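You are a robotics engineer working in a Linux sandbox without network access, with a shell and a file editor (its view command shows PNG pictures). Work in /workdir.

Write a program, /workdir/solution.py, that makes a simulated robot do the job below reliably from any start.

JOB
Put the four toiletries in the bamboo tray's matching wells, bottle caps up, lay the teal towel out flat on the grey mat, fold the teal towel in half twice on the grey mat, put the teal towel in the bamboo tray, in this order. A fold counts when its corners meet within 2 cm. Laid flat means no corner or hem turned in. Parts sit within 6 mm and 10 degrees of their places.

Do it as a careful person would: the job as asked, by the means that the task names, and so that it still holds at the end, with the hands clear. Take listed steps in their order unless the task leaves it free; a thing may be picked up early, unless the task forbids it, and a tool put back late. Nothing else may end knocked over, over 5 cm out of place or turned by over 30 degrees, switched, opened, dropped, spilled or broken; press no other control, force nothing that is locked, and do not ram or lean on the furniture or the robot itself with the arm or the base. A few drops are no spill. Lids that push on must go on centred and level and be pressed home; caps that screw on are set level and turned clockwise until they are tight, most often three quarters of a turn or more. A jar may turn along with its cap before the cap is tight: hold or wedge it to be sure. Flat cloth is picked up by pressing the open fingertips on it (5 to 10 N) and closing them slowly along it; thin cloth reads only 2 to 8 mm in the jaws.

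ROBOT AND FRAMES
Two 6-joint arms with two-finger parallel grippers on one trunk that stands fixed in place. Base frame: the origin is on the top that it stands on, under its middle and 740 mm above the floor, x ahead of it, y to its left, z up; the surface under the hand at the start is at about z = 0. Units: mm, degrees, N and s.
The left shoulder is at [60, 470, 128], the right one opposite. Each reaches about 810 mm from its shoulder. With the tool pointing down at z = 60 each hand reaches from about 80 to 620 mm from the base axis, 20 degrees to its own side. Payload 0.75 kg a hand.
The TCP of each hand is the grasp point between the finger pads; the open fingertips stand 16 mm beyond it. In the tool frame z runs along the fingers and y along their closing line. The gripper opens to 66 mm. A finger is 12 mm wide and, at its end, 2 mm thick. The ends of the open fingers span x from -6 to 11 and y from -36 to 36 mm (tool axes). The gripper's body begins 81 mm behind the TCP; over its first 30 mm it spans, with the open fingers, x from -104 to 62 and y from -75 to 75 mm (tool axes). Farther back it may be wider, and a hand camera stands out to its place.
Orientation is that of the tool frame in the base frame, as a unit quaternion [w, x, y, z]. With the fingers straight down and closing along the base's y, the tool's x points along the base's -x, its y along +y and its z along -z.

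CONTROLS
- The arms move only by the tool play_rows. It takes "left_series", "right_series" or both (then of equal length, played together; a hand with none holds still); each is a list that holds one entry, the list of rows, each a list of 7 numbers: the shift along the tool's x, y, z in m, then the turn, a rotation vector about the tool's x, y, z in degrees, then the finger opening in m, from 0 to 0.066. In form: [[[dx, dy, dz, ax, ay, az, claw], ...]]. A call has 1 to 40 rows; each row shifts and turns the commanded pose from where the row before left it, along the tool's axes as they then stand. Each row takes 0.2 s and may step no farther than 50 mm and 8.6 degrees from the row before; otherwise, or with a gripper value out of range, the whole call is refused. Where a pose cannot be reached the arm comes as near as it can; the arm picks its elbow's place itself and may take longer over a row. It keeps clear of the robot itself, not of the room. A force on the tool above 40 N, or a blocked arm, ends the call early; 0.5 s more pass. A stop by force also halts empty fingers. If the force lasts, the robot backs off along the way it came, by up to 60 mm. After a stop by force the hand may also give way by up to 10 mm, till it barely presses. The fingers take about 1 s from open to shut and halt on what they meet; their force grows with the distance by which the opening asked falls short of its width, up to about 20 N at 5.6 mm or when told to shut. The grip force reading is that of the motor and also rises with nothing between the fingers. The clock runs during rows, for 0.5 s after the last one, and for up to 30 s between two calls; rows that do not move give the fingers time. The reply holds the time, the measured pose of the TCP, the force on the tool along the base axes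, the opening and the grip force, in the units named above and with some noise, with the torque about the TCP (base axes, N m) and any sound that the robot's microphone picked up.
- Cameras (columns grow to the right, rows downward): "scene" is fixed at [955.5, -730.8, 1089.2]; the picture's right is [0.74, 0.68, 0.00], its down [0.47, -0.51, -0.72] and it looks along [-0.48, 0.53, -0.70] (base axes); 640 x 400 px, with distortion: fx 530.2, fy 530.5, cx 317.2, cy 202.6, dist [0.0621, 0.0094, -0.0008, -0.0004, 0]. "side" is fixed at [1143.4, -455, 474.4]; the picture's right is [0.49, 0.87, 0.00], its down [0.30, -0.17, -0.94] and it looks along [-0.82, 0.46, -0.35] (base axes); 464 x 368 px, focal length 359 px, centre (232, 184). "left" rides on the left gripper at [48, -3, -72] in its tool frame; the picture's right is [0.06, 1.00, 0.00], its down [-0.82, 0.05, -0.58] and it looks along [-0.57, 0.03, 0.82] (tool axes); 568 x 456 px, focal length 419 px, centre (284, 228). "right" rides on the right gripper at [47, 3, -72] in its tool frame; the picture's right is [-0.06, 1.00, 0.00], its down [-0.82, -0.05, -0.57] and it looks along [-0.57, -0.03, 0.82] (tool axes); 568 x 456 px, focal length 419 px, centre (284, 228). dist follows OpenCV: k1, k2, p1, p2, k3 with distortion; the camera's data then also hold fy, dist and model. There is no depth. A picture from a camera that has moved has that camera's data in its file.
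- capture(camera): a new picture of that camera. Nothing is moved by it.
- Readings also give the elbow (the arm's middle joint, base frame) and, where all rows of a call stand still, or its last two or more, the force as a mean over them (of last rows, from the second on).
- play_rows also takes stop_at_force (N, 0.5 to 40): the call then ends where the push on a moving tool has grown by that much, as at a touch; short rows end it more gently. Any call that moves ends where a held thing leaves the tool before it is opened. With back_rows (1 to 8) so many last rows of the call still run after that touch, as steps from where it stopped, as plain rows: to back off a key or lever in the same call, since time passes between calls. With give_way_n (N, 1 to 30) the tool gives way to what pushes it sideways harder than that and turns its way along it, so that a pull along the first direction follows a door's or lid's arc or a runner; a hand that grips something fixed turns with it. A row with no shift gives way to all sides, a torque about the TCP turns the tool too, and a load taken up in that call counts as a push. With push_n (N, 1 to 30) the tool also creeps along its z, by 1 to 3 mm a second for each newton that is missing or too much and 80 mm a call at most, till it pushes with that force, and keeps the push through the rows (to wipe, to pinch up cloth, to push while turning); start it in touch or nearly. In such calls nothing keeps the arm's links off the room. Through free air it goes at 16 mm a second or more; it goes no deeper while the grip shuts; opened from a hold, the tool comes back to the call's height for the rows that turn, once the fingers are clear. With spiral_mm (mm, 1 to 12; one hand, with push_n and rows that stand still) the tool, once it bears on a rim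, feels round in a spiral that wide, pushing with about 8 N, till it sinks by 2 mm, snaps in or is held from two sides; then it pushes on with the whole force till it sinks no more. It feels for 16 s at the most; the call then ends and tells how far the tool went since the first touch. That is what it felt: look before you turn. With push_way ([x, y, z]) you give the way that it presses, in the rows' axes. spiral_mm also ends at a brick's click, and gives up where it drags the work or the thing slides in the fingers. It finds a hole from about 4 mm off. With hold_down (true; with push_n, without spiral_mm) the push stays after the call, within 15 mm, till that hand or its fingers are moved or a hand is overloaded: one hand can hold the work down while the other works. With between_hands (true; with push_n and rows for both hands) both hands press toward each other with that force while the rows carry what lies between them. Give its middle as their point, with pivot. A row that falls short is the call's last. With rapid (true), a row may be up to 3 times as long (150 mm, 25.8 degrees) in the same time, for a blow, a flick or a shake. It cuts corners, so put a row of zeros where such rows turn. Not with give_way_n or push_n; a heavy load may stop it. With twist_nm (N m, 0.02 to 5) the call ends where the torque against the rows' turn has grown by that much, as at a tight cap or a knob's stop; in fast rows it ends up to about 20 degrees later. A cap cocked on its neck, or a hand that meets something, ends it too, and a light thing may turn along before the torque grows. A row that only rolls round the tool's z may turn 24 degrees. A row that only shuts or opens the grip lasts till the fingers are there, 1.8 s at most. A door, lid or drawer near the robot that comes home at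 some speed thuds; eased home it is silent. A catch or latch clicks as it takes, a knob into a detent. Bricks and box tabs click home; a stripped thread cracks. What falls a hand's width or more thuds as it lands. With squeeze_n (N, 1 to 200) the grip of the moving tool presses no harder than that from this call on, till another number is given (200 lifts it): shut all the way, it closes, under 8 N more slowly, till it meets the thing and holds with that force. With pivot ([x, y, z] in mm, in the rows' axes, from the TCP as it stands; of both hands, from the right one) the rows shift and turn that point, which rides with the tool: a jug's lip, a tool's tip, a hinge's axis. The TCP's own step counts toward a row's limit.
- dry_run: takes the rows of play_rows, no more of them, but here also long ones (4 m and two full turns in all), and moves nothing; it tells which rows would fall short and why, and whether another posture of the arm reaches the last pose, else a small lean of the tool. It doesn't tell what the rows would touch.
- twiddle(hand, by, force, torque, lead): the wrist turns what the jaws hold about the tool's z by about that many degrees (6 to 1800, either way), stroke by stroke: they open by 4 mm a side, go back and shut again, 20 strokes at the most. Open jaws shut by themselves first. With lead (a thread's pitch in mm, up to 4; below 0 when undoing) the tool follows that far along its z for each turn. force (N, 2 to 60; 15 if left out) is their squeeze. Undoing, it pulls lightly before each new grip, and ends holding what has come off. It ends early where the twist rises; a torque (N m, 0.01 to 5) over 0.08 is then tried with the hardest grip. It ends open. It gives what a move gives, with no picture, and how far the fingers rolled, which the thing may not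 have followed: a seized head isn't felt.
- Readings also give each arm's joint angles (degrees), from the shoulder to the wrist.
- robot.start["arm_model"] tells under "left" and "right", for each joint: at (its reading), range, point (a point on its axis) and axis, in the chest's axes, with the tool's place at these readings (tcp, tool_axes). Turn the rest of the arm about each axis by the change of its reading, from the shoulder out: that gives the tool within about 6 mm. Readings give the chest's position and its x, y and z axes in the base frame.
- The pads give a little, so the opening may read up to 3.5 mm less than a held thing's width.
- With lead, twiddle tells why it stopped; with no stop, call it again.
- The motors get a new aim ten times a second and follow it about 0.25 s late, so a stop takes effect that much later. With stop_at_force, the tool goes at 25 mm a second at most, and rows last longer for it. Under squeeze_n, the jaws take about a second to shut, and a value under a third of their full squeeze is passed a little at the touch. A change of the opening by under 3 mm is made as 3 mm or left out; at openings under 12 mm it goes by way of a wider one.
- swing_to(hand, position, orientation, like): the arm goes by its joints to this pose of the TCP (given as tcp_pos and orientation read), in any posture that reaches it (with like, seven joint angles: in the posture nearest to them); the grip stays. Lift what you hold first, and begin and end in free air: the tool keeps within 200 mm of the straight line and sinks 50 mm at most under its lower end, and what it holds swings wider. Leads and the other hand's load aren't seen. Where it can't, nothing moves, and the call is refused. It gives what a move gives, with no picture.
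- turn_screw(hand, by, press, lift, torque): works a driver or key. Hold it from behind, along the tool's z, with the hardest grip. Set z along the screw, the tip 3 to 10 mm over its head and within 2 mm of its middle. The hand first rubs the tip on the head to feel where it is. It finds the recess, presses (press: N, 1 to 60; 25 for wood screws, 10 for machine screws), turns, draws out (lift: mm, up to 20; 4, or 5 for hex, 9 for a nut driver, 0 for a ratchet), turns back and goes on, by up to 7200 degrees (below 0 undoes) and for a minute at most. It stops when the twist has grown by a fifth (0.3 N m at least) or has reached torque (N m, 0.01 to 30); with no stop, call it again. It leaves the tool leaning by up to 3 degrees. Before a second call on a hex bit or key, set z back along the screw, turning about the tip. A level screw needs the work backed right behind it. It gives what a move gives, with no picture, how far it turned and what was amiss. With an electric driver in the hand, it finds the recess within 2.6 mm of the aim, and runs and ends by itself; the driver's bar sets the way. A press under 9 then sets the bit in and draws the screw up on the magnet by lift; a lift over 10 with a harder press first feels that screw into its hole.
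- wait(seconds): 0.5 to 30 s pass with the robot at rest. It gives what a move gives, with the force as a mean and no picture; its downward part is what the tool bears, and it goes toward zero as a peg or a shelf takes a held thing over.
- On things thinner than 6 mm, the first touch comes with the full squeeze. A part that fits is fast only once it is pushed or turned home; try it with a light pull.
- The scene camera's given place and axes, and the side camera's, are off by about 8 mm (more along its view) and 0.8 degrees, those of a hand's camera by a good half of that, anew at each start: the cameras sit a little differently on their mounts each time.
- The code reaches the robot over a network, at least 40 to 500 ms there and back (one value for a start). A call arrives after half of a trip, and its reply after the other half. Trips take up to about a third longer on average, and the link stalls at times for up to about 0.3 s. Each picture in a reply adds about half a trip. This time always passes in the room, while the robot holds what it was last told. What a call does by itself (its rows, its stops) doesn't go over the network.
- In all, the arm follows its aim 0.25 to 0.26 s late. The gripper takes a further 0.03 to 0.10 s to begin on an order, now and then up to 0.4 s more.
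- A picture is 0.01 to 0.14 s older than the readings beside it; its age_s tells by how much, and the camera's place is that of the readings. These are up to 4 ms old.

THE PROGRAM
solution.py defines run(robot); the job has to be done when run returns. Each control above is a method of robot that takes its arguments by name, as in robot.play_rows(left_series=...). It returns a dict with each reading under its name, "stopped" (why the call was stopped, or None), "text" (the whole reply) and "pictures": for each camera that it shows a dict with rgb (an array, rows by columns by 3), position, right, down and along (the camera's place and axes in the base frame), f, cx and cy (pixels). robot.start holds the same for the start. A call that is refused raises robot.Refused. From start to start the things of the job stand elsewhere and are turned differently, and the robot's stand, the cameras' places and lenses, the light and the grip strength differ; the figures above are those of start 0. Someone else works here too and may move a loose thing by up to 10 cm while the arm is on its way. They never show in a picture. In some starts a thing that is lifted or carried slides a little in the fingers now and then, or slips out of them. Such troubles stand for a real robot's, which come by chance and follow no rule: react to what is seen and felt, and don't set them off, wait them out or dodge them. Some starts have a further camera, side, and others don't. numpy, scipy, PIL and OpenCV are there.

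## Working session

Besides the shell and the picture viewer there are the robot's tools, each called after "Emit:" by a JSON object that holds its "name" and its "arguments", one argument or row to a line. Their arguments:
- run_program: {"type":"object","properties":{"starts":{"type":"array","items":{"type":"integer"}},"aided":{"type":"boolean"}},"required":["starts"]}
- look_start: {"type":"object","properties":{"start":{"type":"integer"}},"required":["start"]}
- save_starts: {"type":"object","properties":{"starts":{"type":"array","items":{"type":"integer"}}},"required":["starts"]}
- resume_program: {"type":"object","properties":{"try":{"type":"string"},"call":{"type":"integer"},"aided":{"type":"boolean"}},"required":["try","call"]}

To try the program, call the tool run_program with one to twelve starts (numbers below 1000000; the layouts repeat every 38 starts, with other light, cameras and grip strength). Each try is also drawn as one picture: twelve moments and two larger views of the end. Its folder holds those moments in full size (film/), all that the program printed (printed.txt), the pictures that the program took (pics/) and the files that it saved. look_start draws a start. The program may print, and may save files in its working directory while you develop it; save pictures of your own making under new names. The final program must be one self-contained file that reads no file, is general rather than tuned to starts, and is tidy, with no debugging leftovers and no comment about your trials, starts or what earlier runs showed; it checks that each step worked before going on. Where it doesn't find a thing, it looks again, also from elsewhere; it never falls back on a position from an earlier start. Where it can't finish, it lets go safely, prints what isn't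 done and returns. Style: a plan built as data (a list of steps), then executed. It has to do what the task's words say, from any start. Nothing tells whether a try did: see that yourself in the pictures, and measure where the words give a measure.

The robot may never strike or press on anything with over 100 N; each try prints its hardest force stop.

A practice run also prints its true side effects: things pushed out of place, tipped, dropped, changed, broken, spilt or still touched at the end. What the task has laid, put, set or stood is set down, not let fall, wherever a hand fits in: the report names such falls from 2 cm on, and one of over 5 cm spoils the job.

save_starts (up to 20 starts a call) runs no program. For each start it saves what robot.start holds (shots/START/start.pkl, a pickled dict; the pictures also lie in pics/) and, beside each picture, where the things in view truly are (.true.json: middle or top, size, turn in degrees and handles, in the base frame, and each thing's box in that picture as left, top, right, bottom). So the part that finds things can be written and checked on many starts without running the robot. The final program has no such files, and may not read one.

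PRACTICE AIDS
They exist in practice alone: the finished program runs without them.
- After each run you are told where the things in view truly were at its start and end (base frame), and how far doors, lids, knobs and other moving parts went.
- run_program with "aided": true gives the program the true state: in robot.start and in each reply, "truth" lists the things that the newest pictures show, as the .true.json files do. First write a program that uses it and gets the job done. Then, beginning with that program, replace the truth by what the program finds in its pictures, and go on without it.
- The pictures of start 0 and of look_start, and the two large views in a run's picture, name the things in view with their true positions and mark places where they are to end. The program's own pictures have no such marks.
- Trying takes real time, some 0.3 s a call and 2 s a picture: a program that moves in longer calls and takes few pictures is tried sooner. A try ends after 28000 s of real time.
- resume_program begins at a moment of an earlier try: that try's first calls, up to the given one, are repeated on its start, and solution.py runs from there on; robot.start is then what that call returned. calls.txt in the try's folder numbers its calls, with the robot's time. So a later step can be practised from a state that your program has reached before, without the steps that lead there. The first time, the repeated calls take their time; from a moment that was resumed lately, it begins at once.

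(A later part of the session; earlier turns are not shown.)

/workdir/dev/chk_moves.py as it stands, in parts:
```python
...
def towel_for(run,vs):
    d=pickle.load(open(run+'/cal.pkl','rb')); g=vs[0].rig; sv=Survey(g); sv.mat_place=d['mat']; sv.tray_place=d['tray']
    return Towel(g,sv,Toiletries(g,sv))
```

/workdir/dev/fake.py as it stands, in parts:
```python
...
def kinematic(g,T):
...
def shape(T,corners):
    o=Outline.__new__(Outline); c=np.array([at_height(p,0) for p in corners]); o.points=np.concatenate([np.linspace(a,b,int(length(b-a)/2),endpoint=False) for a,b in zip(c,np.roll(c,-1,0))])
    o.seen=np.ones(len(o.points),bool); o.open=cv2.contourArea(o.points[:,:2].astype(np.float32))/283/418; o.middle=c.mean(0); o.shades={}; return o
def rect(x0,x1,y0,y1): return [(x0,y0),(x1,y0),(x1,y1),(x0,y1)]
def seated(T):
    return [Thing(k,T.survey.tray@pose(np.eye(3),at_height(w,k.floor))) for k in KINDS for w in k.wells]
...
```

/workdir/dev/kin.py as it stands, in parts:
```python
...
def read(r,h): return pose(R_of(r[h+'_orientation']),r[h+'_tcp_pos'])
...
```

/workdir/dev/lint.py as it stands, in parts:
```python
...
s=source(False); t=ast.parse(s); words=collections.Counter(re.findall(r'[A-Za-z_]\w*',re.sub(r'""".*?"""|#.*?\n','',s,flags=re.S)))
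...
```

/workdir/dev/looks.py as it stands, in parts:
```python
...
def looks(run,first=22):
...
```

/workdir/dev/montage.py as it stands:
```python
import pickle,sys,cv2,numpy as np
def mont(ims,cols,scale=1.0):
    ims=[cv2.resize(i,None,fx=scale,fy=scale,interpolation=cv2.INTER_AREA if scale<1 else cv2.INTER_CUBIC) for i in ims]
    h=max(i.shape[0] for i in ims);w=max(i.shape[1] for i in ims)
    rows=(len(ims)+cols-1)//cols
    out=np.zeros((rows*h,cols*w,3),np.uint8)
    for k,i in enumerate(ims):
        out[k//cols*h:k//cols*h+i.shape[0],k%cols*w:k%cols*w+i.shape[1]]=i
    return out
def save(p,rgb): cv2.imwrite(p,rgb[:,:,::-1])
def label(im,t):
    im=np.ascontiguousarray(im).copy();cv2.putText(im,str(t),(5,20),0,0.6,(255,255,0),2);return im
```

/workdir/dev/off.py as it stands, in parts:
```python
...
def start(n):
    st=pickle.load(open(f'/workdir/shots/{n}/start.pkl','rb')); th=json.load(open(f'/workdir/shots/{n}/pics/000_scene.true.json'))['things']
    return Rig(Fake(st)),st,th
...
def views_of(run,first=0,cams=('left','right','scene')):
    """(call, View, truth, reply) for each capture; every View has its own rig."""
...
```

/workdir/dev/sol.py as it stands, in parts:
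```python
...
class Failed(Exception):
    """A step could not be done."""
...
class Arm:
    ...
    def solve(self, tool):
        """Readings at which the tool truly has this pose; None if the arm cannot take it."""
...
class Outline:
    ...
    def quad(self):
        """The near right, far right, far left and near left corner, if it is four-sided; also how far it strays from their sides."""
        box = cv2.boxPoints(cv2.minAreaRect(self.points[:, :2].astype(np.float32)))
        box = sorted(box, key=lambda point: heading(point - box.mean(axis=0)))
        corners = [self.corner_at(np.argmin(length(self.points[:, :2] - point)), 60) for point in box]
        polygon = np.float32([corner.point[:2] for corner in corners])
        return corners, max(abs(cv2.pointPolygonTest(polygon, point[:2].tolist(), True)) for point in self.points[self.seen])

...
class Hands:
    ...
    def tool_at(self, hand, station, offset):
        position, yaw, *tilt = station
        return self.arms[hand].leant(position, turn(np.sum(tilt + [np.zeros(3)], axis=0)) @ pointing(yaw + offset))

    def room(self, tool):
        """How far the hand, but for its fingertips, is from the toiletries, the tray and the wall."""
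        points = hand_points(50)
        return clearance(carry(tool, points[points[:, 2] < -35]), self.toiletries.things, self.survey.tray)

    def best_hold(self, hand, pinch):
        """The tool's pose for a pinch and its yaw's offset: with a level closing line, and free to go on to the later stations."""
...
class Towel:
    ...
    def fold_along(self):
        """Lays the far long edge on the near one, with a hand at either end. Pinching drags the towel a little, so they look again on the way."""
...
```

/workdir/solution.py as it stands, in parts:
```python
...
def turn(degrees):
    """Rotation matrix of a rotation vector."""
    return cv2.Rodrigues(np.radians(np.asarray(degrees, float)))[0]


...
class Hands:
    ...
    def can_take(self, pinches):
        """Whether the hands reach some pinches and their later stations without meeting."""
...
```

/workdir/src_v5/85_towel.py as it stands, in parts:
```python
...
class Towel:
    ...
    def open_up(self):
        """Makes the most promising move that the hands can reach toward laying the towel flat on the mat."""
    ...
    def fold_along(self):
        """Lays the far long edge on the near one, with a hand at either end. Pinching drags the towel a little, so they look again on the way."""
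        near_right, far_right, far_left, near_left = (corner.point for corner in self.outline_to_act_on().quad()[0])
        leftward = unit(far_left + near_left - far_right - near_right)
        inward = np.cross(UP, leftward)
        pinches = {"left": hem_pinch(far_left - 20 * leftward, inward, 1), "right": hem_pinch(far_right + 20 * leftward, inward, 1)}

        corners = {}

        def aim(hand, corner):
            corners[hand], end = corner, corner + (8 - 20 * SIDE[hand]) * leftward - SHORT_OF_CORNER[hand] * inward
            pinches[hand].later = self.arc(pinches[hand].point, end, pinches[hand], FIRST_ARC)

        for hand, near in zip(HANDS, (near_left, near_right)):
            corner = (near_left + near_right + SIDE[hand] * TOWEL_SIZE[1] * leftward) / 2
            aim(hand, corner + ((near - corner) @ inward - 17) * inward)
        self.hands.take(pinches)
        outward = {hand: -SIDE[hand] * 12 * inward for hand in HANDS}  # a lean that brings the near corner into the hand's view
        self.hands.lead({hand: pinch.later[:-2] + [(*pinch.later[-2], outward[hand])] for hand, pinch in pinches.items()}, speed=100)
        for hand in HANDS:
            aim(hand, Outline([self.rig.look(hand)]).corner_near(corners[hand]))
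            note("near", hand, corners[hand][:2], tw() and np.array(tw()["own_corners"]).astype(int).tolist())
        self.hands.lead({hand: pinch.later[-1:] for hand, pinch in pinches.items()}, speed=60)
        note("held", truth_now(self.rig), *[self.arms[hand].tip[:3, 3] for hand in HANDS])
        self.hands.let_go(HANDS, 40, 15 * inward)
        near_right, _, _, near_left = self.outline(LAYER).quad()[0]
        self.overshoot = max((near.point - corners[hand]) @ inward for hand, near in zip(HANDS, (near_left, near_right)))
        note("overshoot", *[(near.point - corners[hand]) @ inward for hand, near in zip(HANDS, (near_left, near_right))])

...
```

```bash
cd /workdir && grep -n "def leant" -A32 src/20_arm.py; grep -n "def solve" -A30 src/20_arm.py; cat dev/fake.py | head -60; sed -n 150,260p src/80_cloth.py
```

```text
91:    def leant(self, position, rotation, most=90, spare=2):
92-        """The tool pose with the fingertips at a position and this rotation, leant to or from the shoulder as little as the arm needs."""
93-        axis = along(heading(np.subtract(position, self.shoulder)) - 90.0)
94-        for lean in sorted(range(-most, most + 1, 2), key=abs):
95-            tools = [pose(turn((lean + more) * axis) @ rotation, position) @ inverse(TIP) for more in (0, -spare, spare)]
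96-            if all(joints is not None and abs(joints[3]) < np.radians(95) for joints in map(self.solve, tools)):
97-                return tools[0]
98-        raise Failed(f"the {self.hand} hand cannot reach {np.round(position)}")
99-
100-    def raised(self, tool, height):
101-        """A tool pose with its fingertips brought to a height."""
102-        return self.leant(at_height((tool @ TIP)[:3, 3], height), tool[:3, :3])
103-
104-    def track(self, poses, count=12):
105-        """Readings along a way, so many to each of its poses: the fingertips go straight where they can, the tool turns as the joints do."""
106-        track = [self.joints]
107-        for tool in poses:
108-            first, last = track[-1], self.solve(tool)
109-            if last is None:
110-                raise Failed(f"the {self.hand} hand cannot reach {tool[:3, 3].round()}")
111-            shares = np.linspace(0, 1, count + 1)[1:]
112-            curved = [first + share * (last - first) for share in shares]
113-            start, end = (self.true_pose(first) @ TIP)[:3, 3], (tool @ TIP)[:3, 3]
114-            straight = [self.solve(pose(self.true_pose(joints)[:3, :3], start + share * (end - start)) @ inverse(TIP))
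115-                        for share, joints in zip(shares, curved)]
116-            track += straight if all(joints is not None and np.abs(joints - other).max() < 0.6
117-                                     for joints, other in zip(straight, curved)) else curved
118-        return np.array(track)
119-
120-    def balls(self, joints):
121-        """Middles and radii of balls that fill the forearm and the hand."""
122-        elbow, wrist, tool = self.links(joints)
123-        spine = np.r_[np.linspace(elbow, wrist, 8), carry(tool, [[0, 0, -155], [0, 0, -110], [0, 0, -45], [0, 0, -10]])]
82:    def solve(self, tool):
83-        """Readings at which the tool truly has this pose; None if the arm cannot take it."""
84-        joints = self.read_inverse(inverse(self.foot(self.errors)) @ tool)
85-        if joints is None:
86-            return None
87-        joints = joints - np.radians(self.errors[:6])
88-        inside = np.all(joints > JOINT_RANGE[:, 0]) and np.all(joints < JOINT_RANGE[:, 1])
89-        return joints if inside and self.links(joints)[0][1] < self.wall - ELBOW_ROOM else None
90-
91-    def leant(self, position, rotation, most=90, spare=2):
92-        """The tool pose with the fingertips at a position and this rotation, leant to or from the shoulder as little as the arm needs."""
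93-        axis = along(heading(np.subtract(position, self.shoulder)) - 90.0)
94-        for lean in sorted(range(-most, most + 1, 2), key=abs):
95-            tools = [pose(turn((lean + more) * axis) @ rotation, position) @ inverse(TIP) for more in (0, -spare, spare)]
96-            if all(joints is not None and abs(joints[3]) < np.radians(95) for joints in map(self.solve, tools)):
97-                return tools[0]
98-        raise Failed(f"the {self.hand} hand cannot reach {np.round(position)}")
99-
100-    def raised(self, tool, height):
101-        """A tool pose with its fingertips brought to a height."""
102-        return self.leant(at_height((tool @ TIP)[:3, 3], height), tool[:3, :3])
103-
104-    def track(self, poses, count=12):
105-        """Readings along a way, so many to each of its poses: the fingertips go straight where they can, the tool turns as the joints do."""
106-        track = [self.joints]
107-        for tool in poses:
108-            first, last = track[-1], self.solve(tool)
109-            if last is None:
110-                raise Failed(f"the {self.hand} hand cannot reach {tool[:3, 3].round()}")
111-            shares = np.linspace(0, 1, count + 1)[1:]
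112-            curved = [first + share * (last - first) for share in shares]
"""A kinematic stand-in: executes rows exactly, so that programs can be dry-tested offline."""
import sys; sys.path.insert(0,'/workdir/dev')
from chk_moves import *
import sol
class Kin:
    class Refused(Exception): pass
    def __init__(s,g): s.g=g; s.gap={h:66. for h in HANDS}; s.cloth=4.; s.room=1e9
    def reply(s):
        r={'stopped':None}
        for h,a in s.g.arms.items():
            T=a.links(a.next)[2]; q=Rotation.from_matrix(T[:3,:3]).as_quat()
            r.update({h+'_orientation':np.roll(q,1),h+'_tcp_pos':T[:3,3],h+'_finger_gap':max(s.cloth,a.opening),h+'_wrist_force':[0,0,12],h+'_joint angles':np.insert(np.degrees(a.next),2,0)})
        return r
    def play_rows(s,**k): return s.reply()
    def wait(s,**k): return s.reply()
def kinematic(g,T):
    k=Kin(g); g.robot=k
    for a in g.arms.values():
        a.next=a.joints.copy()
        def commands(path,push=0.0,a=a):
            a.next=np.array(path[-1])
            for j in path:
                P=carry(a.true_pose(np.array(j)),hand_points(a.opening)); r=min(t.distance(P).min() for t in T.toiletries.things)
                k.room=min(k.room,r)
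            return list(path)
        a.commands=commands
    return k
def shape(T,corners):
    o=Outline.__new__(Outline); c=np.array([at_height(p,0) for p in corners]); o.points=np.concatenate([np.linspace(a,b,int(length(b-a)/2),endpoint=False) for a,b in zip(c,np.roll(c,-1,0))])
    o.seen=np.ones(len(o.points),bool); o.open=cv2.contourArea(o.points[:,:2].astype(np.float32))/283/418; o.middle=c.mean(0); o.shades={}; return o
def rect(x0,x1,y0,y1): return [(x0,y0),(x1,y0),(x1,y1),(x0,y1)]
def seated(T):
    return [Thing(k,T.survey.tray@pose(np.eye(3),at_height(w,k.floor))) for k in KINDS for w in k.wells]
if __name__=='__main__':
  sol.note=lambda *a: print('     ',*a) if a[0] in('MOVE','pinch') else 0
  sol.tw=lambda:None
  for run in sys.argv[1:]:
    i,vs,o,t=looks(run)[0]; T=towel_for(run,vs); k=kinematic(T.rig,T); x,y=T.survey.mat_place[:2]; T.toiletries.things=seated(T); T.rig.arms['left'].wall=T.survey.tray_place[1]+285; print(run,x,y)
    RealOutline=sol.Outline
    def go(name,f,*shapes):
        t0=time.time(); k.room=1e9; shapes=list(shapes)
        T.outline=lambda z=0: shapes.pop(0) if len(shapes)>1 else shapes[0]
        try: f(); print('  ok',name,round(time.time()-t0,1),'room',round(k.room))
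        except Failed as e: print('  FAILED',name,e); T.hands.holds.clear()
        T.hands.travel({},{})
    T.rig.look=lambda cam: None
    go('draw',T.open_up,o)
    go('diag',T.open_up,shape(T,[(400,-440),(440,-200),(290,60),(250,-150)]))
    go('spread',T.open_up,shape(T,[(410,-465),(430,-46),(165,-24),(160,-150)]))
    go('spread2',T.open_up,shape(T,rect(200,480,y-208,y+208)))
    class O:
        def __init__(s,*a,**k): pass
        def corner_near(s,p,r=0): return p
    sol.Outline=O
    go('fold1',T.fold_along,shape(T,rect(x-150,x+133,y-209,y+209)))
    k.cloth=7
    go('fold2',T.fold_across,shape(T,rect(x-135,x+5,y-209,y+209)),shape(T,rect(x-135,x+5,-358,60)))
    k.cloth=12; T.toiletries.look_round=lambda *a:0; T.look=lambda:[]; T.toiletries.look_from=lambda *a:0
    go('pack',T.pack,shape(T,rect(x-135,x+10,-145,60)))
    k.cloth=4
        self.move(over(18), speed=60)
        note("gaps", *[self.arms[hand].gap for hand in tools])
        self.least_gap = HEM_PINCHES[layers][-1]
        self.check_holds()

    def bear_down(self, hand):
        """Presses anew, and harder each time, until the fingertips bear on the cloth as they should."""
        arm = self.arms[hand]
        for push in PINCH_PUSH * np.array([1, 1.6, 2.2]):
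            if arm.gap < 14 or PINCH_BEARING[0] < arm.bearing < (PINCH_BEARING[1] if push == PINCH_PUSH else np.inf):
                break
            self.rig.press([hand], push)

    def scoop(self, hand, pinch):
        """Tilts the hand further as it closes, so that the outer finger stays on the mat and gets under the lowest layer."""
        arm = self.arms[hand]
        self.bear_down(hand)
        note("scoop", arm.tip[:3, 3] - pinch.point, arm.bearing)
        tip = pose(turn(SCOOP_TILT * unit(pinch.tilt)) @ arm.tip[:3, :3], arm.tip[:3, 3] + 3 * np.cross(UP, unit(pinch.tilt)))
        if self.rig.move({hand: tip @ inverse(TIP)}, push=arm.push or PINCH_PUSH, openings={hand: SCOOP_OPENING}):
            arm.opening = min(OPEN, arm.gap)
        note("scooped", arm.tip[:3, 3] - pinch.point, arm.bearing, arm.gap)

    def shut(self, hand):
        """Closes the fingers along the cloth, going on where its giving way ends a call early."""
        arm = self.arms[hand]
        for _ in range(5):
            self.bear_down(hand)
            note("shut", hand, arm.gap, arm.bearing)
            stopped = arm.opening > 16 and self.rig.grip({hand: 12}, (arm.opening - 12) / 40)
            if not (stopped or self.rig.grip({hand: 0})):
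                return
            arm.opening = min(OPEN, arm.gap)
        raise Failed("the fingers do not close on the towel")

    def check_holds(self):
        for hand in self.holds:
            if self.arms[hand].gap < self.least_gap:
                raise Failed(f"the {hand} hand has no hold on the towel")

    def lead(self, stations, speed=120.0):
        """Carries the cloth through stations, as many for each hand, and checks that it is still held."""
        self.move({hand: [self.tool_at(hand, station, self.holds[hand]) for station in way] for hand, way in stations.items()}, speed=speed, rest=1)
        self.check_holds()

    def hang_and_lay(self, move):
        self.take(move.pinches)
        if any(self.arms[hand].gap > move.most_gap for hand in move.pinches):
            raise Failed("the fingers hold more than one layer")
        ways = {}
        for hand, pinch in move.pinches.items():
            arm, (position, yaw, *_) = self.arms[hand], pinch.later[0]
            roll = arm.solve(self.tool_at(hand, pinch.later[0], self.holds[hand]))[5] - arm.joints[5]
            turned = wrapped(yaw - pinch.yaw + arm.sense * np.degrees(roll)) - arm.sense * np.degrees(roll)  # the way that the wrist can go
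            ways[hand] = [(at_height((pinch.point + position) / 2, 0.55 * position[2]), yaw - turned / 2), (position, yaw)]
        self.lead(ways, speed=150)
        if move.shake:
            self.lead({hand: [(np.add(position, [swing, 0, 0]), yaw) for swing in SHAKE] for hand, (_, (position, yaw)) in ways.items()}, speed=235)
        self.lead({hand: pinch.later[1:2] for hand, pinch in move.pinches.items()})
        self.rig.robot.wait(seconds=0.5)
        note("hanging", truth_now(self.rig))
        self.lead({hand: pinch.later[2:] for hand, pinch in move.pinches.items()})
        self.let_go(list(move.pinches), away=(20 * move.way, 0, 0))

    def let_go(self, hands, opening=40.0, away=(0.0, 0.0, 0.0)):
        """Opens the fingers, draws them out of the cloth and lifts them."""
        self.rig.grip({hand: opening for hand in hands}, 0.4)
        ways = {}
        for hand in hands:
            self.holds.pop(hand)
            arm = self.arms[hand]
            out = arm.raised(shifted(arm.pose, away), arm.tip[2, 3] + 35)
            ways[hand] = [out, arm.raised(out, max(OVER_THINGS, arm.tip[2, 3] + 50))]
        self.move(ways, speed=80)

    def put_down(self):
        """Lowers whatever the hands still hold onto the table, well clear of the tray, and lets go of it."""
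        holding = [hand for hand in self.holds if self.arms[hand].gap >= LEAST_GAP and self.arms[hand].tip[2, 3] > 45]
        empty = [hand for hand in self.holds if hand not in holding]
        if empty:
            self.let_go(empty, OPEN)
        if holding:
            self.travel({}, {})
            ways = {}
            for hand in holding:
                arm = self.arms[hand]
                spot = np.clip(arm.tip[:3, 3], [280, -450, 0], [460, self.survey.mat_place[1] + (60 if len(holding) == 1 else 200), 400])
                ways[hand] = [arm.leant(at_height(spot, z), pointing(heading(-arm.pose[:3, 0]))) for z in (spot[2], 30)]
            self.rig.move(ways, speed=120)
            self.let_go(holding, OPEN)

    def strip(self, hand):
        """Frees a finger on which the cloth has caught: over the mat, it rises until the cloth's weight pulls it off."""
        self.holds[hand] = 0
        self.travel({}, {})
        self.holds.pop(hand)
        spots = [self.survey.mat[:3, 3] + [-50 + swing, SIDE[hand] * 30, z] for swing, z in [(0, 250), (0, 400)] + [(swing, 400) for swing in SHAKE]]
        self.move({hand: [self.arms[hand].leant(spot, pointing()) for spot in spots]}, speed=200)
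```

```bash
cd /workdir && sed -n '1,/def fold_along/p' src/85_towel.py | grep -v "note(" | head -230; sed -n 1,40p dev/chk_moves.py; cat dev/sol.py | head -20
```

```text
# ---------------------------------------------------------------- laying out, folding and packing the towel

DRAW_OUT = [([265, 30, 470], 30), ([240, 110, 505], 30), ([277, -15, 395], 30), ([353, -265, 170], 15), ([385, -370, 62], 15), ([402, -425, 20], 15)]
FETCH = [(-100, 170, 540), (-60, 20, 500), (-50, -40, 300), (20, 20, 25)]  # from the mat's middle
FIRST_ARC = [(0.15, 65, 0), (0.5, 95, 0), (0.82, 70, 0), (1, 22, 20)]  # share of the way, height, tilt
SECOND_ARC = [(0.1, 80, 2), (0.3, 135, 6), (0.5, 150, 10), (0.7, 125, 14), (0.87, 75, 17), (1, 30, 20)]
# The folded towel is carried near the corner where all four meet, and hangs aslant from there. Each station has the fingertips' place
# from the middle of the towel as it lies, with x toward the second fold, then the hand's tilt about y and its slant about x.
HANG_UP = [(-30, -16, 110, 0, 15), (35, 19, 260, 0, 29), (35, 19, 300, 0, 29)]
LAY_DOWN = [(104, 9, 300, 0, 29), (104, 9, 230, 0, 29), (103, 9, 168, 0, 29), (-24, -32, 80, 25, 12), (-53, -41, 56, 35, 3), (-56, -42, 30, 40, 0)]
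BAY_VIEW = (-70, 30, 280, 0, -15)
SHORT_OF_CORNER = {"left": 30, "right": 31}  # where a hand lets go in the first fold, for the hem to come down on the lower one
MOST_SETBACK = 18.0


class Towel:
    """Lays the towel out on the mat, folds it and puts it in the tray."""

    def __init__(self, rig, survey, toiletries):
        self.rig, self.survey, self.toiletries, self.arms = rig, survey, toiletries, rig.arms
        self.hands = Hands(rig, survey, toiletries)
        self.views = []  # how the towel was seen since it was last touched
        self.last = Move({})  # the last move that was made to open it up
        self.failed = []  # the moves that have failed since
        self.widest, self.spreads = 0.0, []  # how far spreading has opened the towel, and which ways it was spread since to no gain
        self.overshoot = 0.0  # how far the last fold has laid the upper corners beyond the lower ones

    # ------------------------------------------------------------ looking

    def look(self):
        """Views from the scene camera and from the free hands, which go to where they see the towel best."""
        try:
            points = Outline([self.rig.look("scene")], things=self.toiletries.things).points
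        except Failed:
            points = carry(self.survey.mat, [[-140, -450, 0], [140, 400, 0]])
        x = np.clip(points[:, 0].min() - 20, 170, 330)
        ys = {"left": np.clip(points[:, 1].max() - 80, 100, 500), "right": np.clip(points[:, 1].min() + 80, -500, -160)}
        free = self.hands.free
        self.hands.travel({hand: self.arms[hand].leant([x, ys[hand], 250], pointing()) for hand in free}, {hand: OPEN for hand in free})
        scene = self.rig.look("scene")
        for hand in free:
            below = scene.project(self.arms[hand].tip[:3, 3] + box_points([-30, -40, -70], [30, 40, -20], 10))
            if np.mean((scene.at(tealness(scene), below) > TEAL) & scene.inside(below)) > 0.15 and not self.hands.holds:
                self.hands.strip(hand)
                raise Failed("the towel has caught on a finger")
        return [scene] + [self.rig.look(hand) for hand in free]

    def outline(self, z=LAYER / 2):
        self.views = self.views or self.look()
        return Outline(self.views, z, self.toiletries.things)

    def outline_to_act_on(self, z=LAYER / 2):
        outline, self.views = self.outline(z), []
        return outline

    @property
    def bay(self):
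        return self.survey.tray @ pose(np.eye(3), at_height(TOWEL_BAY, 0))

    def is_flat(self):
        outline = self.outline()
        return outline.open > 0.93 and outline.is_oblong((265, 301), (400, 436), 20, 16) and outline.lies_within(self.survey.mat, MAT_SIZE)

    def is_folded_once(self):
        return self.outline(LAYER).is_oblong((122, 150), (400, 434), 16, 20) and self.overshoot < 6

    def is_folded_twice(self):
        outline = self.outline(2 * LAYER)
        return (outline.lies_within(self.survey.mat, MAT_SIZE) and outline.is_oblong((126, 162), (182, 220), 18, 28)
                and self.overshoot < 17 and outline.setback(outline.quad()[0][3], 25) < MOST_SETBACK)

    def is_packed(self):
        outline = self.outline(TRAY_FLOOR + 2 * LAYER)
        return (outline.lies_within(self.bay, np.add(TOWEL_BAY_SIZE, 10)) and outline.is_oblong((168, 228), (120, 168), 20, 32)
                and outline.setback(outline.quad()[0][0], 30) < MOST_SETBACK)

    # ------------------------------------------------------------ laying it flat

    def open_up(self):
        """Makes the most promising move that the hands can reach toward laying the towel flat on the mat."""
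        outline = self.outline_to_act_on()
        if outline.open > self.widest + (0.03 if outline.open > 0.85 else 0.08):
            self.widest, self.spreads = outline.open, []
        moves = [move for _, move in sorted([*self.by_long_edge(outline), *self.by_diagonal(outline)], key=lambda pair: -pair[0])]
        moves += [*self.by_corner(outline), *self.by_fetching(outline)]
        move = next((move for most in (2, 4) for move in moves if self.failures(move) < most and self.hands.can_take(move.pinches)), None)
        if move is None:
            raise Failed("the towel is out of reach")
        self.failed.append(move)
        self.hands.hang_and_lay(move)
        self.last, self.failed = move, []
        self.widest, self.spreads = (self.widest, self.spreads + [move.way]) if move.way else (0, [])

    def failures(self, move):
        """How often the same move has just failed."""
        return sum(all(length(pinch.point - other.pinches[hand].point) < 25 for hand, pinch in move.pinches.items())
                   for other in self.failed if other.pinches.keys() == move.pinches.keys())

    def by_long_edge(self, outline):
        """Moves, with their promise, that hang the towel up by an uncovered long edge and spread it on the mat."""
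        after_diagonal = len(self.last.pinches) == 2 and not self.last.way
        for left, right in itertools.permutations([corner for corner in outline.corners() if corner.angle < 128], 2):
            chord = left.point - right.point
            square = [corner.square and (corner.edges @ unit(way * chord)).max() > 0.88 for corner, way in ((left, -1), (right, 1))]
            if not ((315 if outline.open > 0.7 else 365) < length(chord) < 440 and chord[1] > 0 and any(square)):
                continue
            if all(square) and length(chord) < 375:
                square = [abs(a.angle - 90) < abs(b.angle - 90) for a, b in ((left, right), (right, left))]
            move, share = self.spread(outline, (left, right), square), outline.edge_share(left.point, right.point)
            if share > (0.5 if after_diagonal else 0.7) and self.spreads.count(move.way) < (3 if outline.open > 0.88 else 1):
                odd = abs(length(chord) - TOWEL_SIZE[1]) / 200 + min(abs(corner.angle - 90) for corner in (left, right)) / 40
                yield share + 0.3 * sum(square) - 0.3 * (move.way == self.last.way) - odd, move

    def spread(self, outline, corners, square):
        """The move that spreads the towel by the edge between a left and a right corner, away from the robot (way 1) or toward it."""
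        leftward, missing = unit(corners[0].point - corners[1].point), TOWEL_SIZE[1] - length(corners[0].point - corners[1].point)
        way = int(np.sign(np.cross(leftward, outline.middle - corners[0].point)[2]))
        slack = np.clip(missing, 0, 15) * (missing < 45)
        x, y = self.survey.mat_place[:2]
        end = x - 10 + way * (TOWEL_SIZE[0] / 2 - 20)
        start = min(end - way * 340, 560)
        path = [(350, 310, 0), (start, 300, 0), (start + 10 * way, 262, 0), (end - 60 * way, 35, 15), (end, 8, 20)]
        pinches = {}
        for hand, corner, free, other in zip(HANDS, corners, square, square[::-1]):
            if free or outline.open > 0.68:
                pinch, yaw = hem_pinch(*outline.hem(corner, -SIDE[hand] * leftward, 22 if free else 50), 1), 90 * way
            else:
                pinch, yaw = corner_pinch(corner), SIDE[hand] * (90 - 45 * way)
            inset = SIDE[hand] * (corner.point - pinch.point) @ leftward + (missing - slack) * (0.5 if free == other else other)
            pinch.later = [([x, y + SIDE[hand] * (TOWEL_SIZE[1] / 2 - inset), z], yaw, [0, way * tilt, 0]) for x, z, tilt in path]
            pinches[hand] = pinch
        return Move(pinches, way, shake=outline.open < 0.88)

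    def by_diagonal(self, outline):
        """Moves, with their promise, that hang the drawn-out towel up by two opposite corners, so that the other two come to lie free."""
        y = self.survey.mat_place[1] - 50
        for left, right in itertools.permutations(outline.corners(), 2):
            chord = left.point - right.point
            if length(chord) > 455 and chord[1] > 0 and len(self.last.pinches) < 2:
                apart = min(length(chord), length(TOWEL_SIZE)) - CORNER_INSET * (right.inward - left.inward) @ unit(chord) - 4
                path = [(300, 300), (160, 300), (450, 40), (500, 12)]
                pinches = {hand: corner_pinch(corner, [([x, y + SIDE[hand] * apart / 2, z], SIDE[hand] * 90) for x, z in path])
                           for hand, corner in zip(HANDS, (left, right))}
                yield length(chord) / 380 - 0.5 * (outline.open > 0.68), Move(pinches)

    def by_corner(self, outline):
        """Moves that hang the towel from one corner and draw it out at full length, so that a true corner trails."""
        def promise(corner):
            drawn = length(corner.point - DRAW_OUT[-1][0]) if len(self.last.pinches) == 1 else 0
            return 0.15 * drawn - abs(corner.angle - 85) - 3 * corner.blunt

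        corners = sorted(outline.corners(widest=160), key=promise, reverse=True)
        choosy = len(self.failed) < 2
        moves = [Move({"right": tip_pinch(corner, DRAW_OUT)}, most_gap=7 if choosy else OPEN) for corner in corners]
        return sorted(moves, key=lambda move: choosy and self.failures(move))

    def by_fetching(self, outline):
        """Moves that lift the towel over the toiletries onto the mat. Held near its middle, it hangs the least far down."""
        for point in sorted([outline.middle, *(outline.middle + outline.points[::20]) / 2], key=outline.depth, reverse=True):
            later = [(spot, 0) for spot in [at_height(point, FETCH[0][2]), *self.survey.mat[:3, 3] + FETCH]]
            yield Move({"left": Pinch(at_height(point, TRAY_FLOOR + 3 * LAYER), 0, 56.0, play=(0, -45, 45, 90), later=later)})

    # ------------------------------------------------------------ folding and packing

    def arc(self, start, end, pinch, heights):
        """Stations over which a hem is turned over from start to end, with the fingers pointing ever more back at the fold."""
        across = np.cross(unit(at_height(end - start, 0)), UP)
        turned = wrapped(heading(across) - pinch.yaw)
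        return [(at_height(start + share * (end - start), z), pinch.yaw + share * turned, pinch.tilt, -tilt * across) for share, z, tilt in heights]

    def fold_along(self):
import sys,time; sys.path.insert(0,'/workdir/dev')
from looks import *
def towel_for(run,vs):
    d=pickle.load(open(run+'/cal.pkl','rb')); g=vs[0].rig; sv=Survey(g); sv.mat_place=d['mat']; sv.tray_place=d['tray']
    return Towel(g,sv,Toiletries(g,sv))
"""Packs a bamboo tray: four toiletries go into their wells, then a towel is laid flat, folded twice and put in.

Lengths are in mm. Angles given as plain numbers are in degrees; joint vectors are in radians.
Poses are 4 x 4 matrices in the base frame unless their name says otherwise.
"""
import itertools
from dataclasses import dataclass, replace
from functools import cached_property
from typing import Callable

import cv2
import numpy as np
from scipy import ndimage
from scipy.spatial import KDTree
from scipy.spatial.distance import cdist
from scipy.spatial.transform import Rotation

HANDS = ("left", "right")
UP = np.array([0.0, 0.0, 1.0])
```

```bash
cd /workdir && cat > dev/chk_1084.py <<'E'
import sys; sys.path.insert(0,'/workdir/dev')
from fake import *
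run='runs/055_start1084'
L=looks(run); i,vs,o,t=L[-1]; T=towel_for(run,vs); k=kinematic(T.rig,T); T.toiletries.things=seated(T); T.rig.arms['left'].wall=T.survey.tray_place[1]+285
print(i,[c.point.round() for c in o.quad()[0]], T.survey.mat_place, T.survey.tray_place)
sol.note=lambda *a:0; sol.tw=lambda:None
H=T.hands
def take(pinches,layers=1):
    for hand,p in pinches.items():
        print(hand,p.point.round(),p.yaw)
        for flip in (0,180):
            for st in p.later:
                try: tool=H.tool_at(hand,st,flip); print('  ',flip,np.round(st[0]),'room',round(H.room(tool),1),'roll',round(np.degrees(H.arms[hand].solve(tool)[5])))
                except Failed as e: print('  ',flip,e)
        try: H.best_hold(hand,p); print('ok')
        except Failed as e: print(e)
    raise SystemExit
H.take=take; T.outline=lambda z=0:o
T.fold_along()
E
time timeout 150 python3 dev/chk_1084.py
```

```text
Traceback (most recent call last):
  File "/workdir/dev/chk_1084.py", line 4, in <module>
    L=looks(run); i,vs,o,t=L[-1]; T=towel_for(run,vs); k=kinematic(T.rig,T); T.toiletries.things=seated(T); T.rig.arms['left'].wall=T.survey.tray_place[1]+285
  File "/workdir/dev/looks.py", line 5, in looks
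    for G in groups(run,first):
             ~~~~~~^^^^^^^^^^^
  File "/workdir/dev/chk_towel.py", line 7, in groups
    for v in views_of(run,first):
             ~~~~~~~~^^^^^^^^^^^
  File "/workdir/dev/off.py", line 29, in views_of
    L=readlog(run if '/' in run else '/workdir/runs/'+run); out=[]; st0=L[0][2]
  File "/workdir/dev/off.py", line 16, in readlog
    with open(d+'/log.pkl','rb') as f:
         ~~~~^^^^^^^^^^^^^^^^^^^
FileNotFoundError: [Errno 2] No such file or directory: 'runs/055_start1084/log.pkl'

real	0m0.386s
user	0m0.527s
sys	0m0.041s
```

```bash
cd /workdir && cat > dev/chk_1084.py <<'E'
import sys,glob; sys.path.insert(0,'/workdir/dev')
from fake import *
sol.note=lambda *a:0; sol.tw=lambda:None
runs=[]
for f in sorted(glob.glob('runs/*/cal.pkl'))[::-1]:
    d=pickle.load(open(f,'rb'))
    if abs(d['mat'][0]-435)<15 and abs(d['mat'][1]+80)<15: runs.append(f[:-8])
print(runs[:6])
from off import views_of
def setup(run):
    vs=views_of(run,0); vs=[vs[-1]] if isinstance(vs,list) else [list(vs)[-1]]
    T=towel_for(run,vs); k=kinematic(T.rig,T); T.toiletries.things=seated(T); T.rig.arms['left'].wall=T.survey.tray_place[1]+285
    return T
if __name__=='__main__':
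  for run in runs[:2]:
    T=setup(run); H=T.hands
    o=shape(T,[(285,-277),(570,-293),(593,117),(313,141)])
    def take(pinches,layers=1):
        for hand,p in pinches.items():
            if hand=='right': continue
            print(hand,p.point.round(),p.yaw)
            for flip in (0,180):
                for st in p.later:
                    try: tool=H.tool_at(hand,st,flip); print('  ',flip,np.round(st[0]),'room',round(H.room(tool),1),'roll',round(np.degrees(H.arms[hand].solve(tool)[5])))
                    except Failed as e: print('  ',flip,e)
            try: H.best_hold(hand,p); print('ok')
            except Failed as e: print(e)
        raise Failed('x')
    H.take=take; T.outline=lambda z=0:o
    try: T.fold_along()
    except Failed: pass
E
time timeout 100 python3 dev/chk_1084.py; grep -n "def clearance" -A16 src/*.py | cut -d- -f3-; grep -n "def lies_within" -A6 src/*.py | cut -d- -f3-; grep -n "MAT_SIZE *=" src/*.py
```

```text
['runs/039_start73', 'runs/039_start68', 'runs/039_start67', 'runs/039_start64', 'runs/039_start63', 'runs/039_start62']
src/50_things.py:115:def clearance(points, things, tray):
    """The least distance of points from the things, the tray and the wall; negative under the table's top."""
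    local = carry(inverse(tray), points)
    over_rim = np.maximum(local[:, 2] - TRAY_RIM, 0)
    outside = length(np.maximum(np.abs(local[:, :2]) - TRAY_HALF, 0))
    in_bay = np.maximum(np.min(np.array(TOWEL_BAY_SIZE) / 2 - np.abs(local[:, :2] - TOWEL_BAY[:2]), axis=1), 0)
    over_floor = local[:, 2] - TRAY_FLOOR * (outside == 0)
    return min([np.hypot(outside + in_bay, over_rim).min(), 3 * over_floor.min(), tray[1, 3] + WALL_BEYOND_TRAY - points[:, 1].max()]
               + [thing.distance(points).min() for thing in things])
src/70_see_towel.py:125:    def lies_within(self, frame, size):
        return np.all(np.abs(carry(inverse(frame), self.points)[:, :2]) < np.divide(size, 2))

    def edge_share(self, a, b):
        """Along how much of the way between two points an edge shows: the outline, or the shadow that a layer casts on the next."""
        ahead, aside = np.meshgrid(np.arange(25, length(b - a) - 25, 3.0), np.arange(-36, 36.5, 1.0), indexing="ij")
        strip = a + ahead[..., None] * unit(b - a) + aside[..., None] * np.cross(UP, unit(b - a))
src/40_survey.py:4:MAT_SIZE = np.array([340.0, 470.0])Traceback (most recent call last):
  File "/workdir/dev/chk_1084.py", line 16, in <module>
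    T=setup(run); H=T.hands
  File "/workdir/dev/chk_1084.py", line 12, in setup
    T=towel_for(run,vs); k=kinematic(T.rig,T); T.toiletries.things=seated(T); T.rig.arms['left'].wall=T.survey.tray_place[1]+285
  File "/workdir/dev/chk_moves.py", line 4, in towel_for
    d=pickle.load(open(run+'/cal.pkl','rb')); g=vs[0].rig; sv=Survey(g); sv.mat_place=d['mat']; sv.tray_place=d['tray']
                                                ^^^^^^^^^
AttributeError: 'tuple' object has no attribute 'rig'

real	0m3.958s
user	0m2.265s
sys	0m1.302s
```

```bash
cd /workdir && sed -i 's/vs=views_of(run,0); vs=.*/vs=looks(run)[0][1]/' dev/chk_1084.py && time timeout 120 python3 dev/chk_1084.py
```

```text
['runs/039_start73', 'runs/039_start68', 'runs/039_start67', 'runs/039_start64', 'runs/039_start63', 'runs/039_start62']
left [577.  98.   1.] 86.47536493830133
   0 [544. 102.  65.] room 81.8 roll 122
   0 [468. 112.  95.] room 82.0 roll 125
   0 [398. 121.  70.] room 55.1 roll 128
   0 [359. 126.  22.] room -3.3 roll 152
   180 [544. 102.  65.] room 90.3 roll -57
   180 [468. 112.  95.] room 89.5 roll -54
   180 [398. 121.  70.] room 59.0 roll -51
   180 [359. 126.  22.] room 1.0 roll -27
the left hand cannot take the towel at [577.  98.   1.]
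left [577.  98.   1.] 86.47536493830133
   0 [544. 102.  65.] room 79.0 roll 125
   0 [468. 112.  95.] room 82.0 roll 128
   0 [398. 121.  70.] room 55.5 roll 131
   0 [359. 126.  22.] room -0.4 roll 155
   180 [544. 102.  65.] room 84.1 roll -54
   180 [468. 112.  95.] room 89.5 roll -52
   180 [398. 121.  70.] room 59.0 roll -48
   180 [359. 126.  22.] room 1.0 roll -25
the left hand cannot take the towel at [577.  98.   1.]
real	0m7.475s
user	0m6.580s
sys	0m1.300s
```

```bash
cd /workdir && python3 - <<'E'
p='src/85_towel.py'; s=open(p).read()
old="""            aim(hand, corner + ((near - corner) @ inward - 17) * inward)
        self.hands.take(pinches)
"""
new="""            aim(hand, corner + ((near - corner) @ inward - 17) * inward)
        if not self.hands.can_take(pinches):
            self.open_up()
            raise Failed("the towel lay where the hands had no room to fold it")
        self.hands.take(pinches)
"""
assert s.count(old)==1; open(p,'w').write(s.replace(old,new))
E
python3 dev/build.py && python3 dev/lint.py && diff sol_v5.py solution.py; cp solution.py sol_v6.py
cat > dev/chk_1084b.py <<'E'
import sys,glob; sys.path.insert(0,'/workdir/dev')
from fake import *
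sol.note=lambda *a:0; sol.tw=lambda:None
by={}
for f in sorted(glob.glob('runs/039*/cal.pkl'))[::-1]:
    d=pickle.load(open(f,'rb')); by.setdefault((round((d['mat'][0]-385)/50),round((d['mat'][1]+80)/50)),f[:-8])
for key,run in by.items():
    vs=looks(run)[0][1]; T=towel_for(run,vs); k=kinematic(T.rig,T); T.toiletries.things=seated(T); T.rig.arms['left'].wall=T.survey.tray_place[1]+285
    H=T.hands; x,y=T.survey.mat_place[:2]; out=[]
    for dx,dy,a in [(0,0,0),(-20,0,0),(15,0,0),(0,-15,0),(0,8,0),(0,0,3),(0,0,-3)]:
        R=turn([0,0,a])[:2,:2]; o=shape(T,[np.array([x+dx,y+dy])+R@p for p in np.array(rect(-141,141,-209,209))])
        def take(pinches,layers=1):
            try: [H.best_hold(h,p) for h,p in pinches.items()]; old=True
            except Failed: old=False
            out.append((old,H.can_take(pinches))); raise Failed('x')
        H.take=take; T.outline=lambda z=0:o
        def refused(): out.append('relay')
        T.open_up=refused
        try: T.fold_along()
        except Failed: pass
    print(key,run,out,flush=True)
E
time timeout 70 python3 dev/chk_1084b.py
```

```text
undefined set()
2142 lines
2028a2029,2031
>         if not self.hands.can_take(pinches):
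>             self.open_up()
>             raise Failed("the towel lay where the hands had no room to fold it")
(1, 0) runs/039_start73 [(True, True), (True, True), (True, True), (True, True), (True, True), (True, True), (True, True)]
(1, 1) runs/039_start72 [(True, True), (True, True), (True, True), (True, True), (True, True), (True, True), (True, True)]
(1, 2) runs/039_start71 [(True, True), (True, True), (True, True), (True, True), (True, True), (True, True), (True, True)]
(0, 2) runs/039_start69 [(True, True), (True, True), (True, True), (True, True), (True, True), (True, True), (True, True)]
real	0m28.062s
user	0m26.637s
sys	0m1.758s
```

Emit:
{"name": "resume_program", "arguments": {
  "try": "055_start1084",
  "call": 484
}}

```text
start 1084: the program crashed; ended at 908 s after 0 calls; force stops 0; side effects: none; picture: runs/056_start1084/film.png
truly, at the start (base frame, mm): boxed soap middle [569.0, 210.0, 11.0], turned -12.0 degrees; toothpaste carton middle [573.0, 290.0, 38.0], turned 55.0 degrees; little shampoo bottle middle [591.0, 417.0, 39.0], turned 145.0 degrees; little shampoo bottle middle [561.0, 483.0, 39.0], turned 151.0 degrees; teal towel middle [461.0, -415.0, 21.0], its own corners [[496.0, -434.0, 3.0], [441.0, -525.0, 9.0], [397.0, -298.0, 3.0], [582.0, -345.0, 3.0]], 31% lying open; grey mat top [435.0, -80.0, 0.0], turned 90.0 degrees; bamboo tray top [388.0, 341.0, 6.0], turned 90.0 degrees; bamboo tray middle [388.0, 310.0, 12.0], turned 90.0 degrees
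truly, at the end (base frame, mm): boxed soap middle [472.0, 208.0, 27.0], turned -90.0 degrees; toothpaste carton middle [398.0, 209.0, 44.0], turned 90.0 degrees; little shampoo bottle middle [288.0, 210.0, 45.0], turned 114.0 degrees; little shampoo bottle middle [345.0, 207.0, 45.0], turned 60.0 degrees; teal towel middle [437.0, -77.0, 3.0], its own corners [[590.0, 117.0, 3.0], [313.0, 141.0, 3.0], [285.0, -277.0, 3.0], [570.0, -293.0, 4.0]], 100% lying open; grey mat top [435.0, -80.0, 0.0], turned 90.0 degrees; bamboo tray top [388.0, 341.0, 6.0], turned 90.0 degrees; bamboo tray middle [388.0, 310.0, 12.0], turned 90.0 degrees
Traceback (most recent call last):
  File "solution.py", line 2140, in run
    left = execute(make_plan(Rig(robot)))
                             ~~~^^^^^^^
  File "solution.py", line 278, in __init__
    self.arms = {hand: Arm(hand, robot.start) for hand in HANDS}
                       ~~~^^^^^^^^^^^^^^^^^^^
  File "solution.py", line 133, in __init__
    self.given_mount = inverse(self.read_pose) @ given_camera_pose(start["pictures"][hand])
                                                                   ~~~~~~~~~~~~~~~~~^^^^^^
KeyError: 'left'
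```

```bash
cd /workdir && grep -n "robot.start\|start\[" solution.py; sed -n '/^class Rig/,/def look/p' solution.py | head -40; sed -n '/^class Survey/,/^# ----/p' solution.py | grep -n "def \|is_sound" ; cp sol_v6.py solution.py; cat >> solution.py <<'E'


_run = run


def run(robot):
    pictures = {}
    for camera in ("scene", "left", "right"):
        pictures.update(robot.capture(camera=camera)["pictures"])
    robot.start["pictures"] = pictures
    _run(robot)
E
```

```text
127:        self.shoulder = np.add(start["arm_model"][hand]["point"][1], start["chest position"]).round()
133:        self.given_mount = inverse(self.read_pose) @ given_camera_pose(start["pictures"][hand])
278:        self.arms = {hand: Arm(hand, robot.start) for hand in HANDS}
class Rig:
    """Moves the two arms in true coordinates and takes pictures."""

    def __init__(self, robot):
        self.robot = robot
        self.arms = {hand: Arm(hand, robot.start) for hand in HANDS}
        self.scene_error = np.zeros(6)
        self.colour_gains = {camera: np.ones(3, np.float32) for camera in ("scene", *HANDS)}

    def take(self, reply):
        for arm in self.arms.values():
            arm.take(reply)
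        return reply

    def move(self, ways, speed=200.0, openings=None, rest=0, push=0.0, **options):
        """Takes each hand through its poses (as many for each), in step; returns why it stopped, or None."""
        tracks = {hand: self.arms[hand].track(way if isinstance(way, list) else [way]) for hand, way in ways.items()}
        self.keep_apart(tracks)
        tools = [[self.arms[hand].links(joints)[2] for joints in track] for hand, track in tracks.items()]
        times = np.max([[max(length(b[:3, 3] - a[:3, 3]) / speed, length(turn_of(a[:3, :3].T @ b[:3, :3])) / 34, 1e-6)
                         for a, b in zip(series, series[1:])] for series in tools], axis=0)
        times = np.r_[0, np.cumsum(times)]
        count = int(np.ceil(times[-1] / ROW_TIME + 1.2))
        pace = np.minimum(1, np.minimum(np.arange(count) + 1.0, count - np.arange(count) - 0.4) / 2)
        marks = np.r_[np.cumsum(pace) / pace.sum(), np.ones(rest)] * times[-1]
        paths = {hand: np.column_stack([np.interp(marks, times, column) for column in track.T]) for hand, track in tracks.items()}
        return self.play({hand: self.arms[hand].commands(path, push) for hand, path in paths.items()}, openings, **options)

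    def room_between(self, joints):
        """The least distance between the two arms at these readings; an arm without any stands where it is."""
        (left, left_radii), (right, right_radii) = (arm.balls(joints.get(hand, arm.joints)) for hand, arm in self.arms.items())
        return (cdist(left, right) - left_radii[:, None] - right_radii).min()

    def keep_apart(self, tracks):
        rooms = [self.room_between(dict(zip(tracks, joints))) for joints in list(zip(*tracks.values()))[::3]]
        if min(rooms) < min(rooms[0] - 1, 5):
            raise Failed("the arms would meet")

    def press(self, hands, push):
        """Bears down with a force on what the fingertips touch."""
4:    def __init__(self, rig):
8:    def measure(self):
27:    def balance(self, view):
36:    def go_to(self, places):
39:    def is_sound(self):
48:    def find_tray(self, scene):
54:    def mat(self):
58:    def tray(self):
61:    def matches(self, view, reach, with_tray):
73:    def adjust(self, reaches, with_tray=True):
80:            def misfits(values):
100:def robust_fit(misfits, values, middle, spread, scale):
```

Emit:
{"name": "resume_program", "arguments": {
  "try": "055_start1084",
  "call": 484
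}}

```text
start 1084: the program ran to its end; ended at 1250 s after 214 calls; force stops 0; side effects: none; picture: runs/057_start1084/film.png
truly, at the start (base frame, mm): boxed soap middle [569.0, 210.0, 11.0], turned -12.0 degrees; toothpaste carton middle [573.0, 290.0, 38.0], turned 55.0 degrees; little shampoo bottle middle [591.0, 417.0, 39.0], turned 145.0 degrees; little shampoo bottle middle [561.0, 483.0, 39.0], turned 151.0 degrees; teal towel middle [461.0, -415.0, 21.0], its own corners [[496.0, -434.0, 3.0], [441.0, -525.0, 9.0], [397.0, -298.0, 3.0], [582.0, -345.0, 3.0]], 31% lying open; grey mat top [435.0, -80.0, 0.0], turned 90.0 degrees; bamboo tray top [388.0, 341.0, 6.0], turned 90.0 degrees; bamboo tray middle [388.0, 310.0, 12.0], turned 90.0 degrees
truly, at the end (base frame, mm): boxed soap middle [472.0, 208.0, 27.0], turned -90.0 degrees; toothpaste carton middle [398.0, 209.0, 44.0], turned 90.0 degrees; little shampoo bottle middle [288.0, 210.0, 45.0], turned 114.0 degrees; little shampoo bottle middle [345.0, 207.0, 45.0], turned 60.0 degrees; teal towel middle [388.0, 346.0, 22.0], its own corners [[293.0, 273.0, 14.0], [296.0, 277.0, 9.0], [295.0, 272.0, 27.0], [291.0, 275.0, 19.0]], 24% lying open; grey mat top [435.0, -80.0, 0.0], turned 90.0 degrees; bamboo tray top [388.0, 341.0, 6.0], turned 90.0 degrees; bamboo tray middle [388.0, 310.0, 12.0], turned 90.0 degrees
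done: find the mat and the tray
done: put the toiletries in their wells
done: lay the towel out flat on the mat
fold the towel in half: the towel lay where the hands had no room to fold it
to do again: lay the towel out flat on the mat
done: lay the towel out flat on the mat
fold the towel in half: the towel lay where the hands had no room to fold it
to do again: lay the towel out flat on the mat
done: lay the towel out flat on the mat
done: fold the towel in half
done: fold the towel in half again
done: put the towel in the tray
done: leave the toiletries in their wells
the job is done
```

```bash
cd /workdir && cp sol_v5.py solution.py && cmp solution.py runs/055_start1095/solution.py && echo "identical to the program of the last 12 tries" && python3 dev/lint.py; tail -4 solution.py
```

```text
identical to the program of the last 12 tries
undefined set()
2142 lines

def run(robot):
    left = execute(make_plan(Rig(robot)))
    print("not done: " + "; ".join(step.name for step in left) if left else "the job is done")
```

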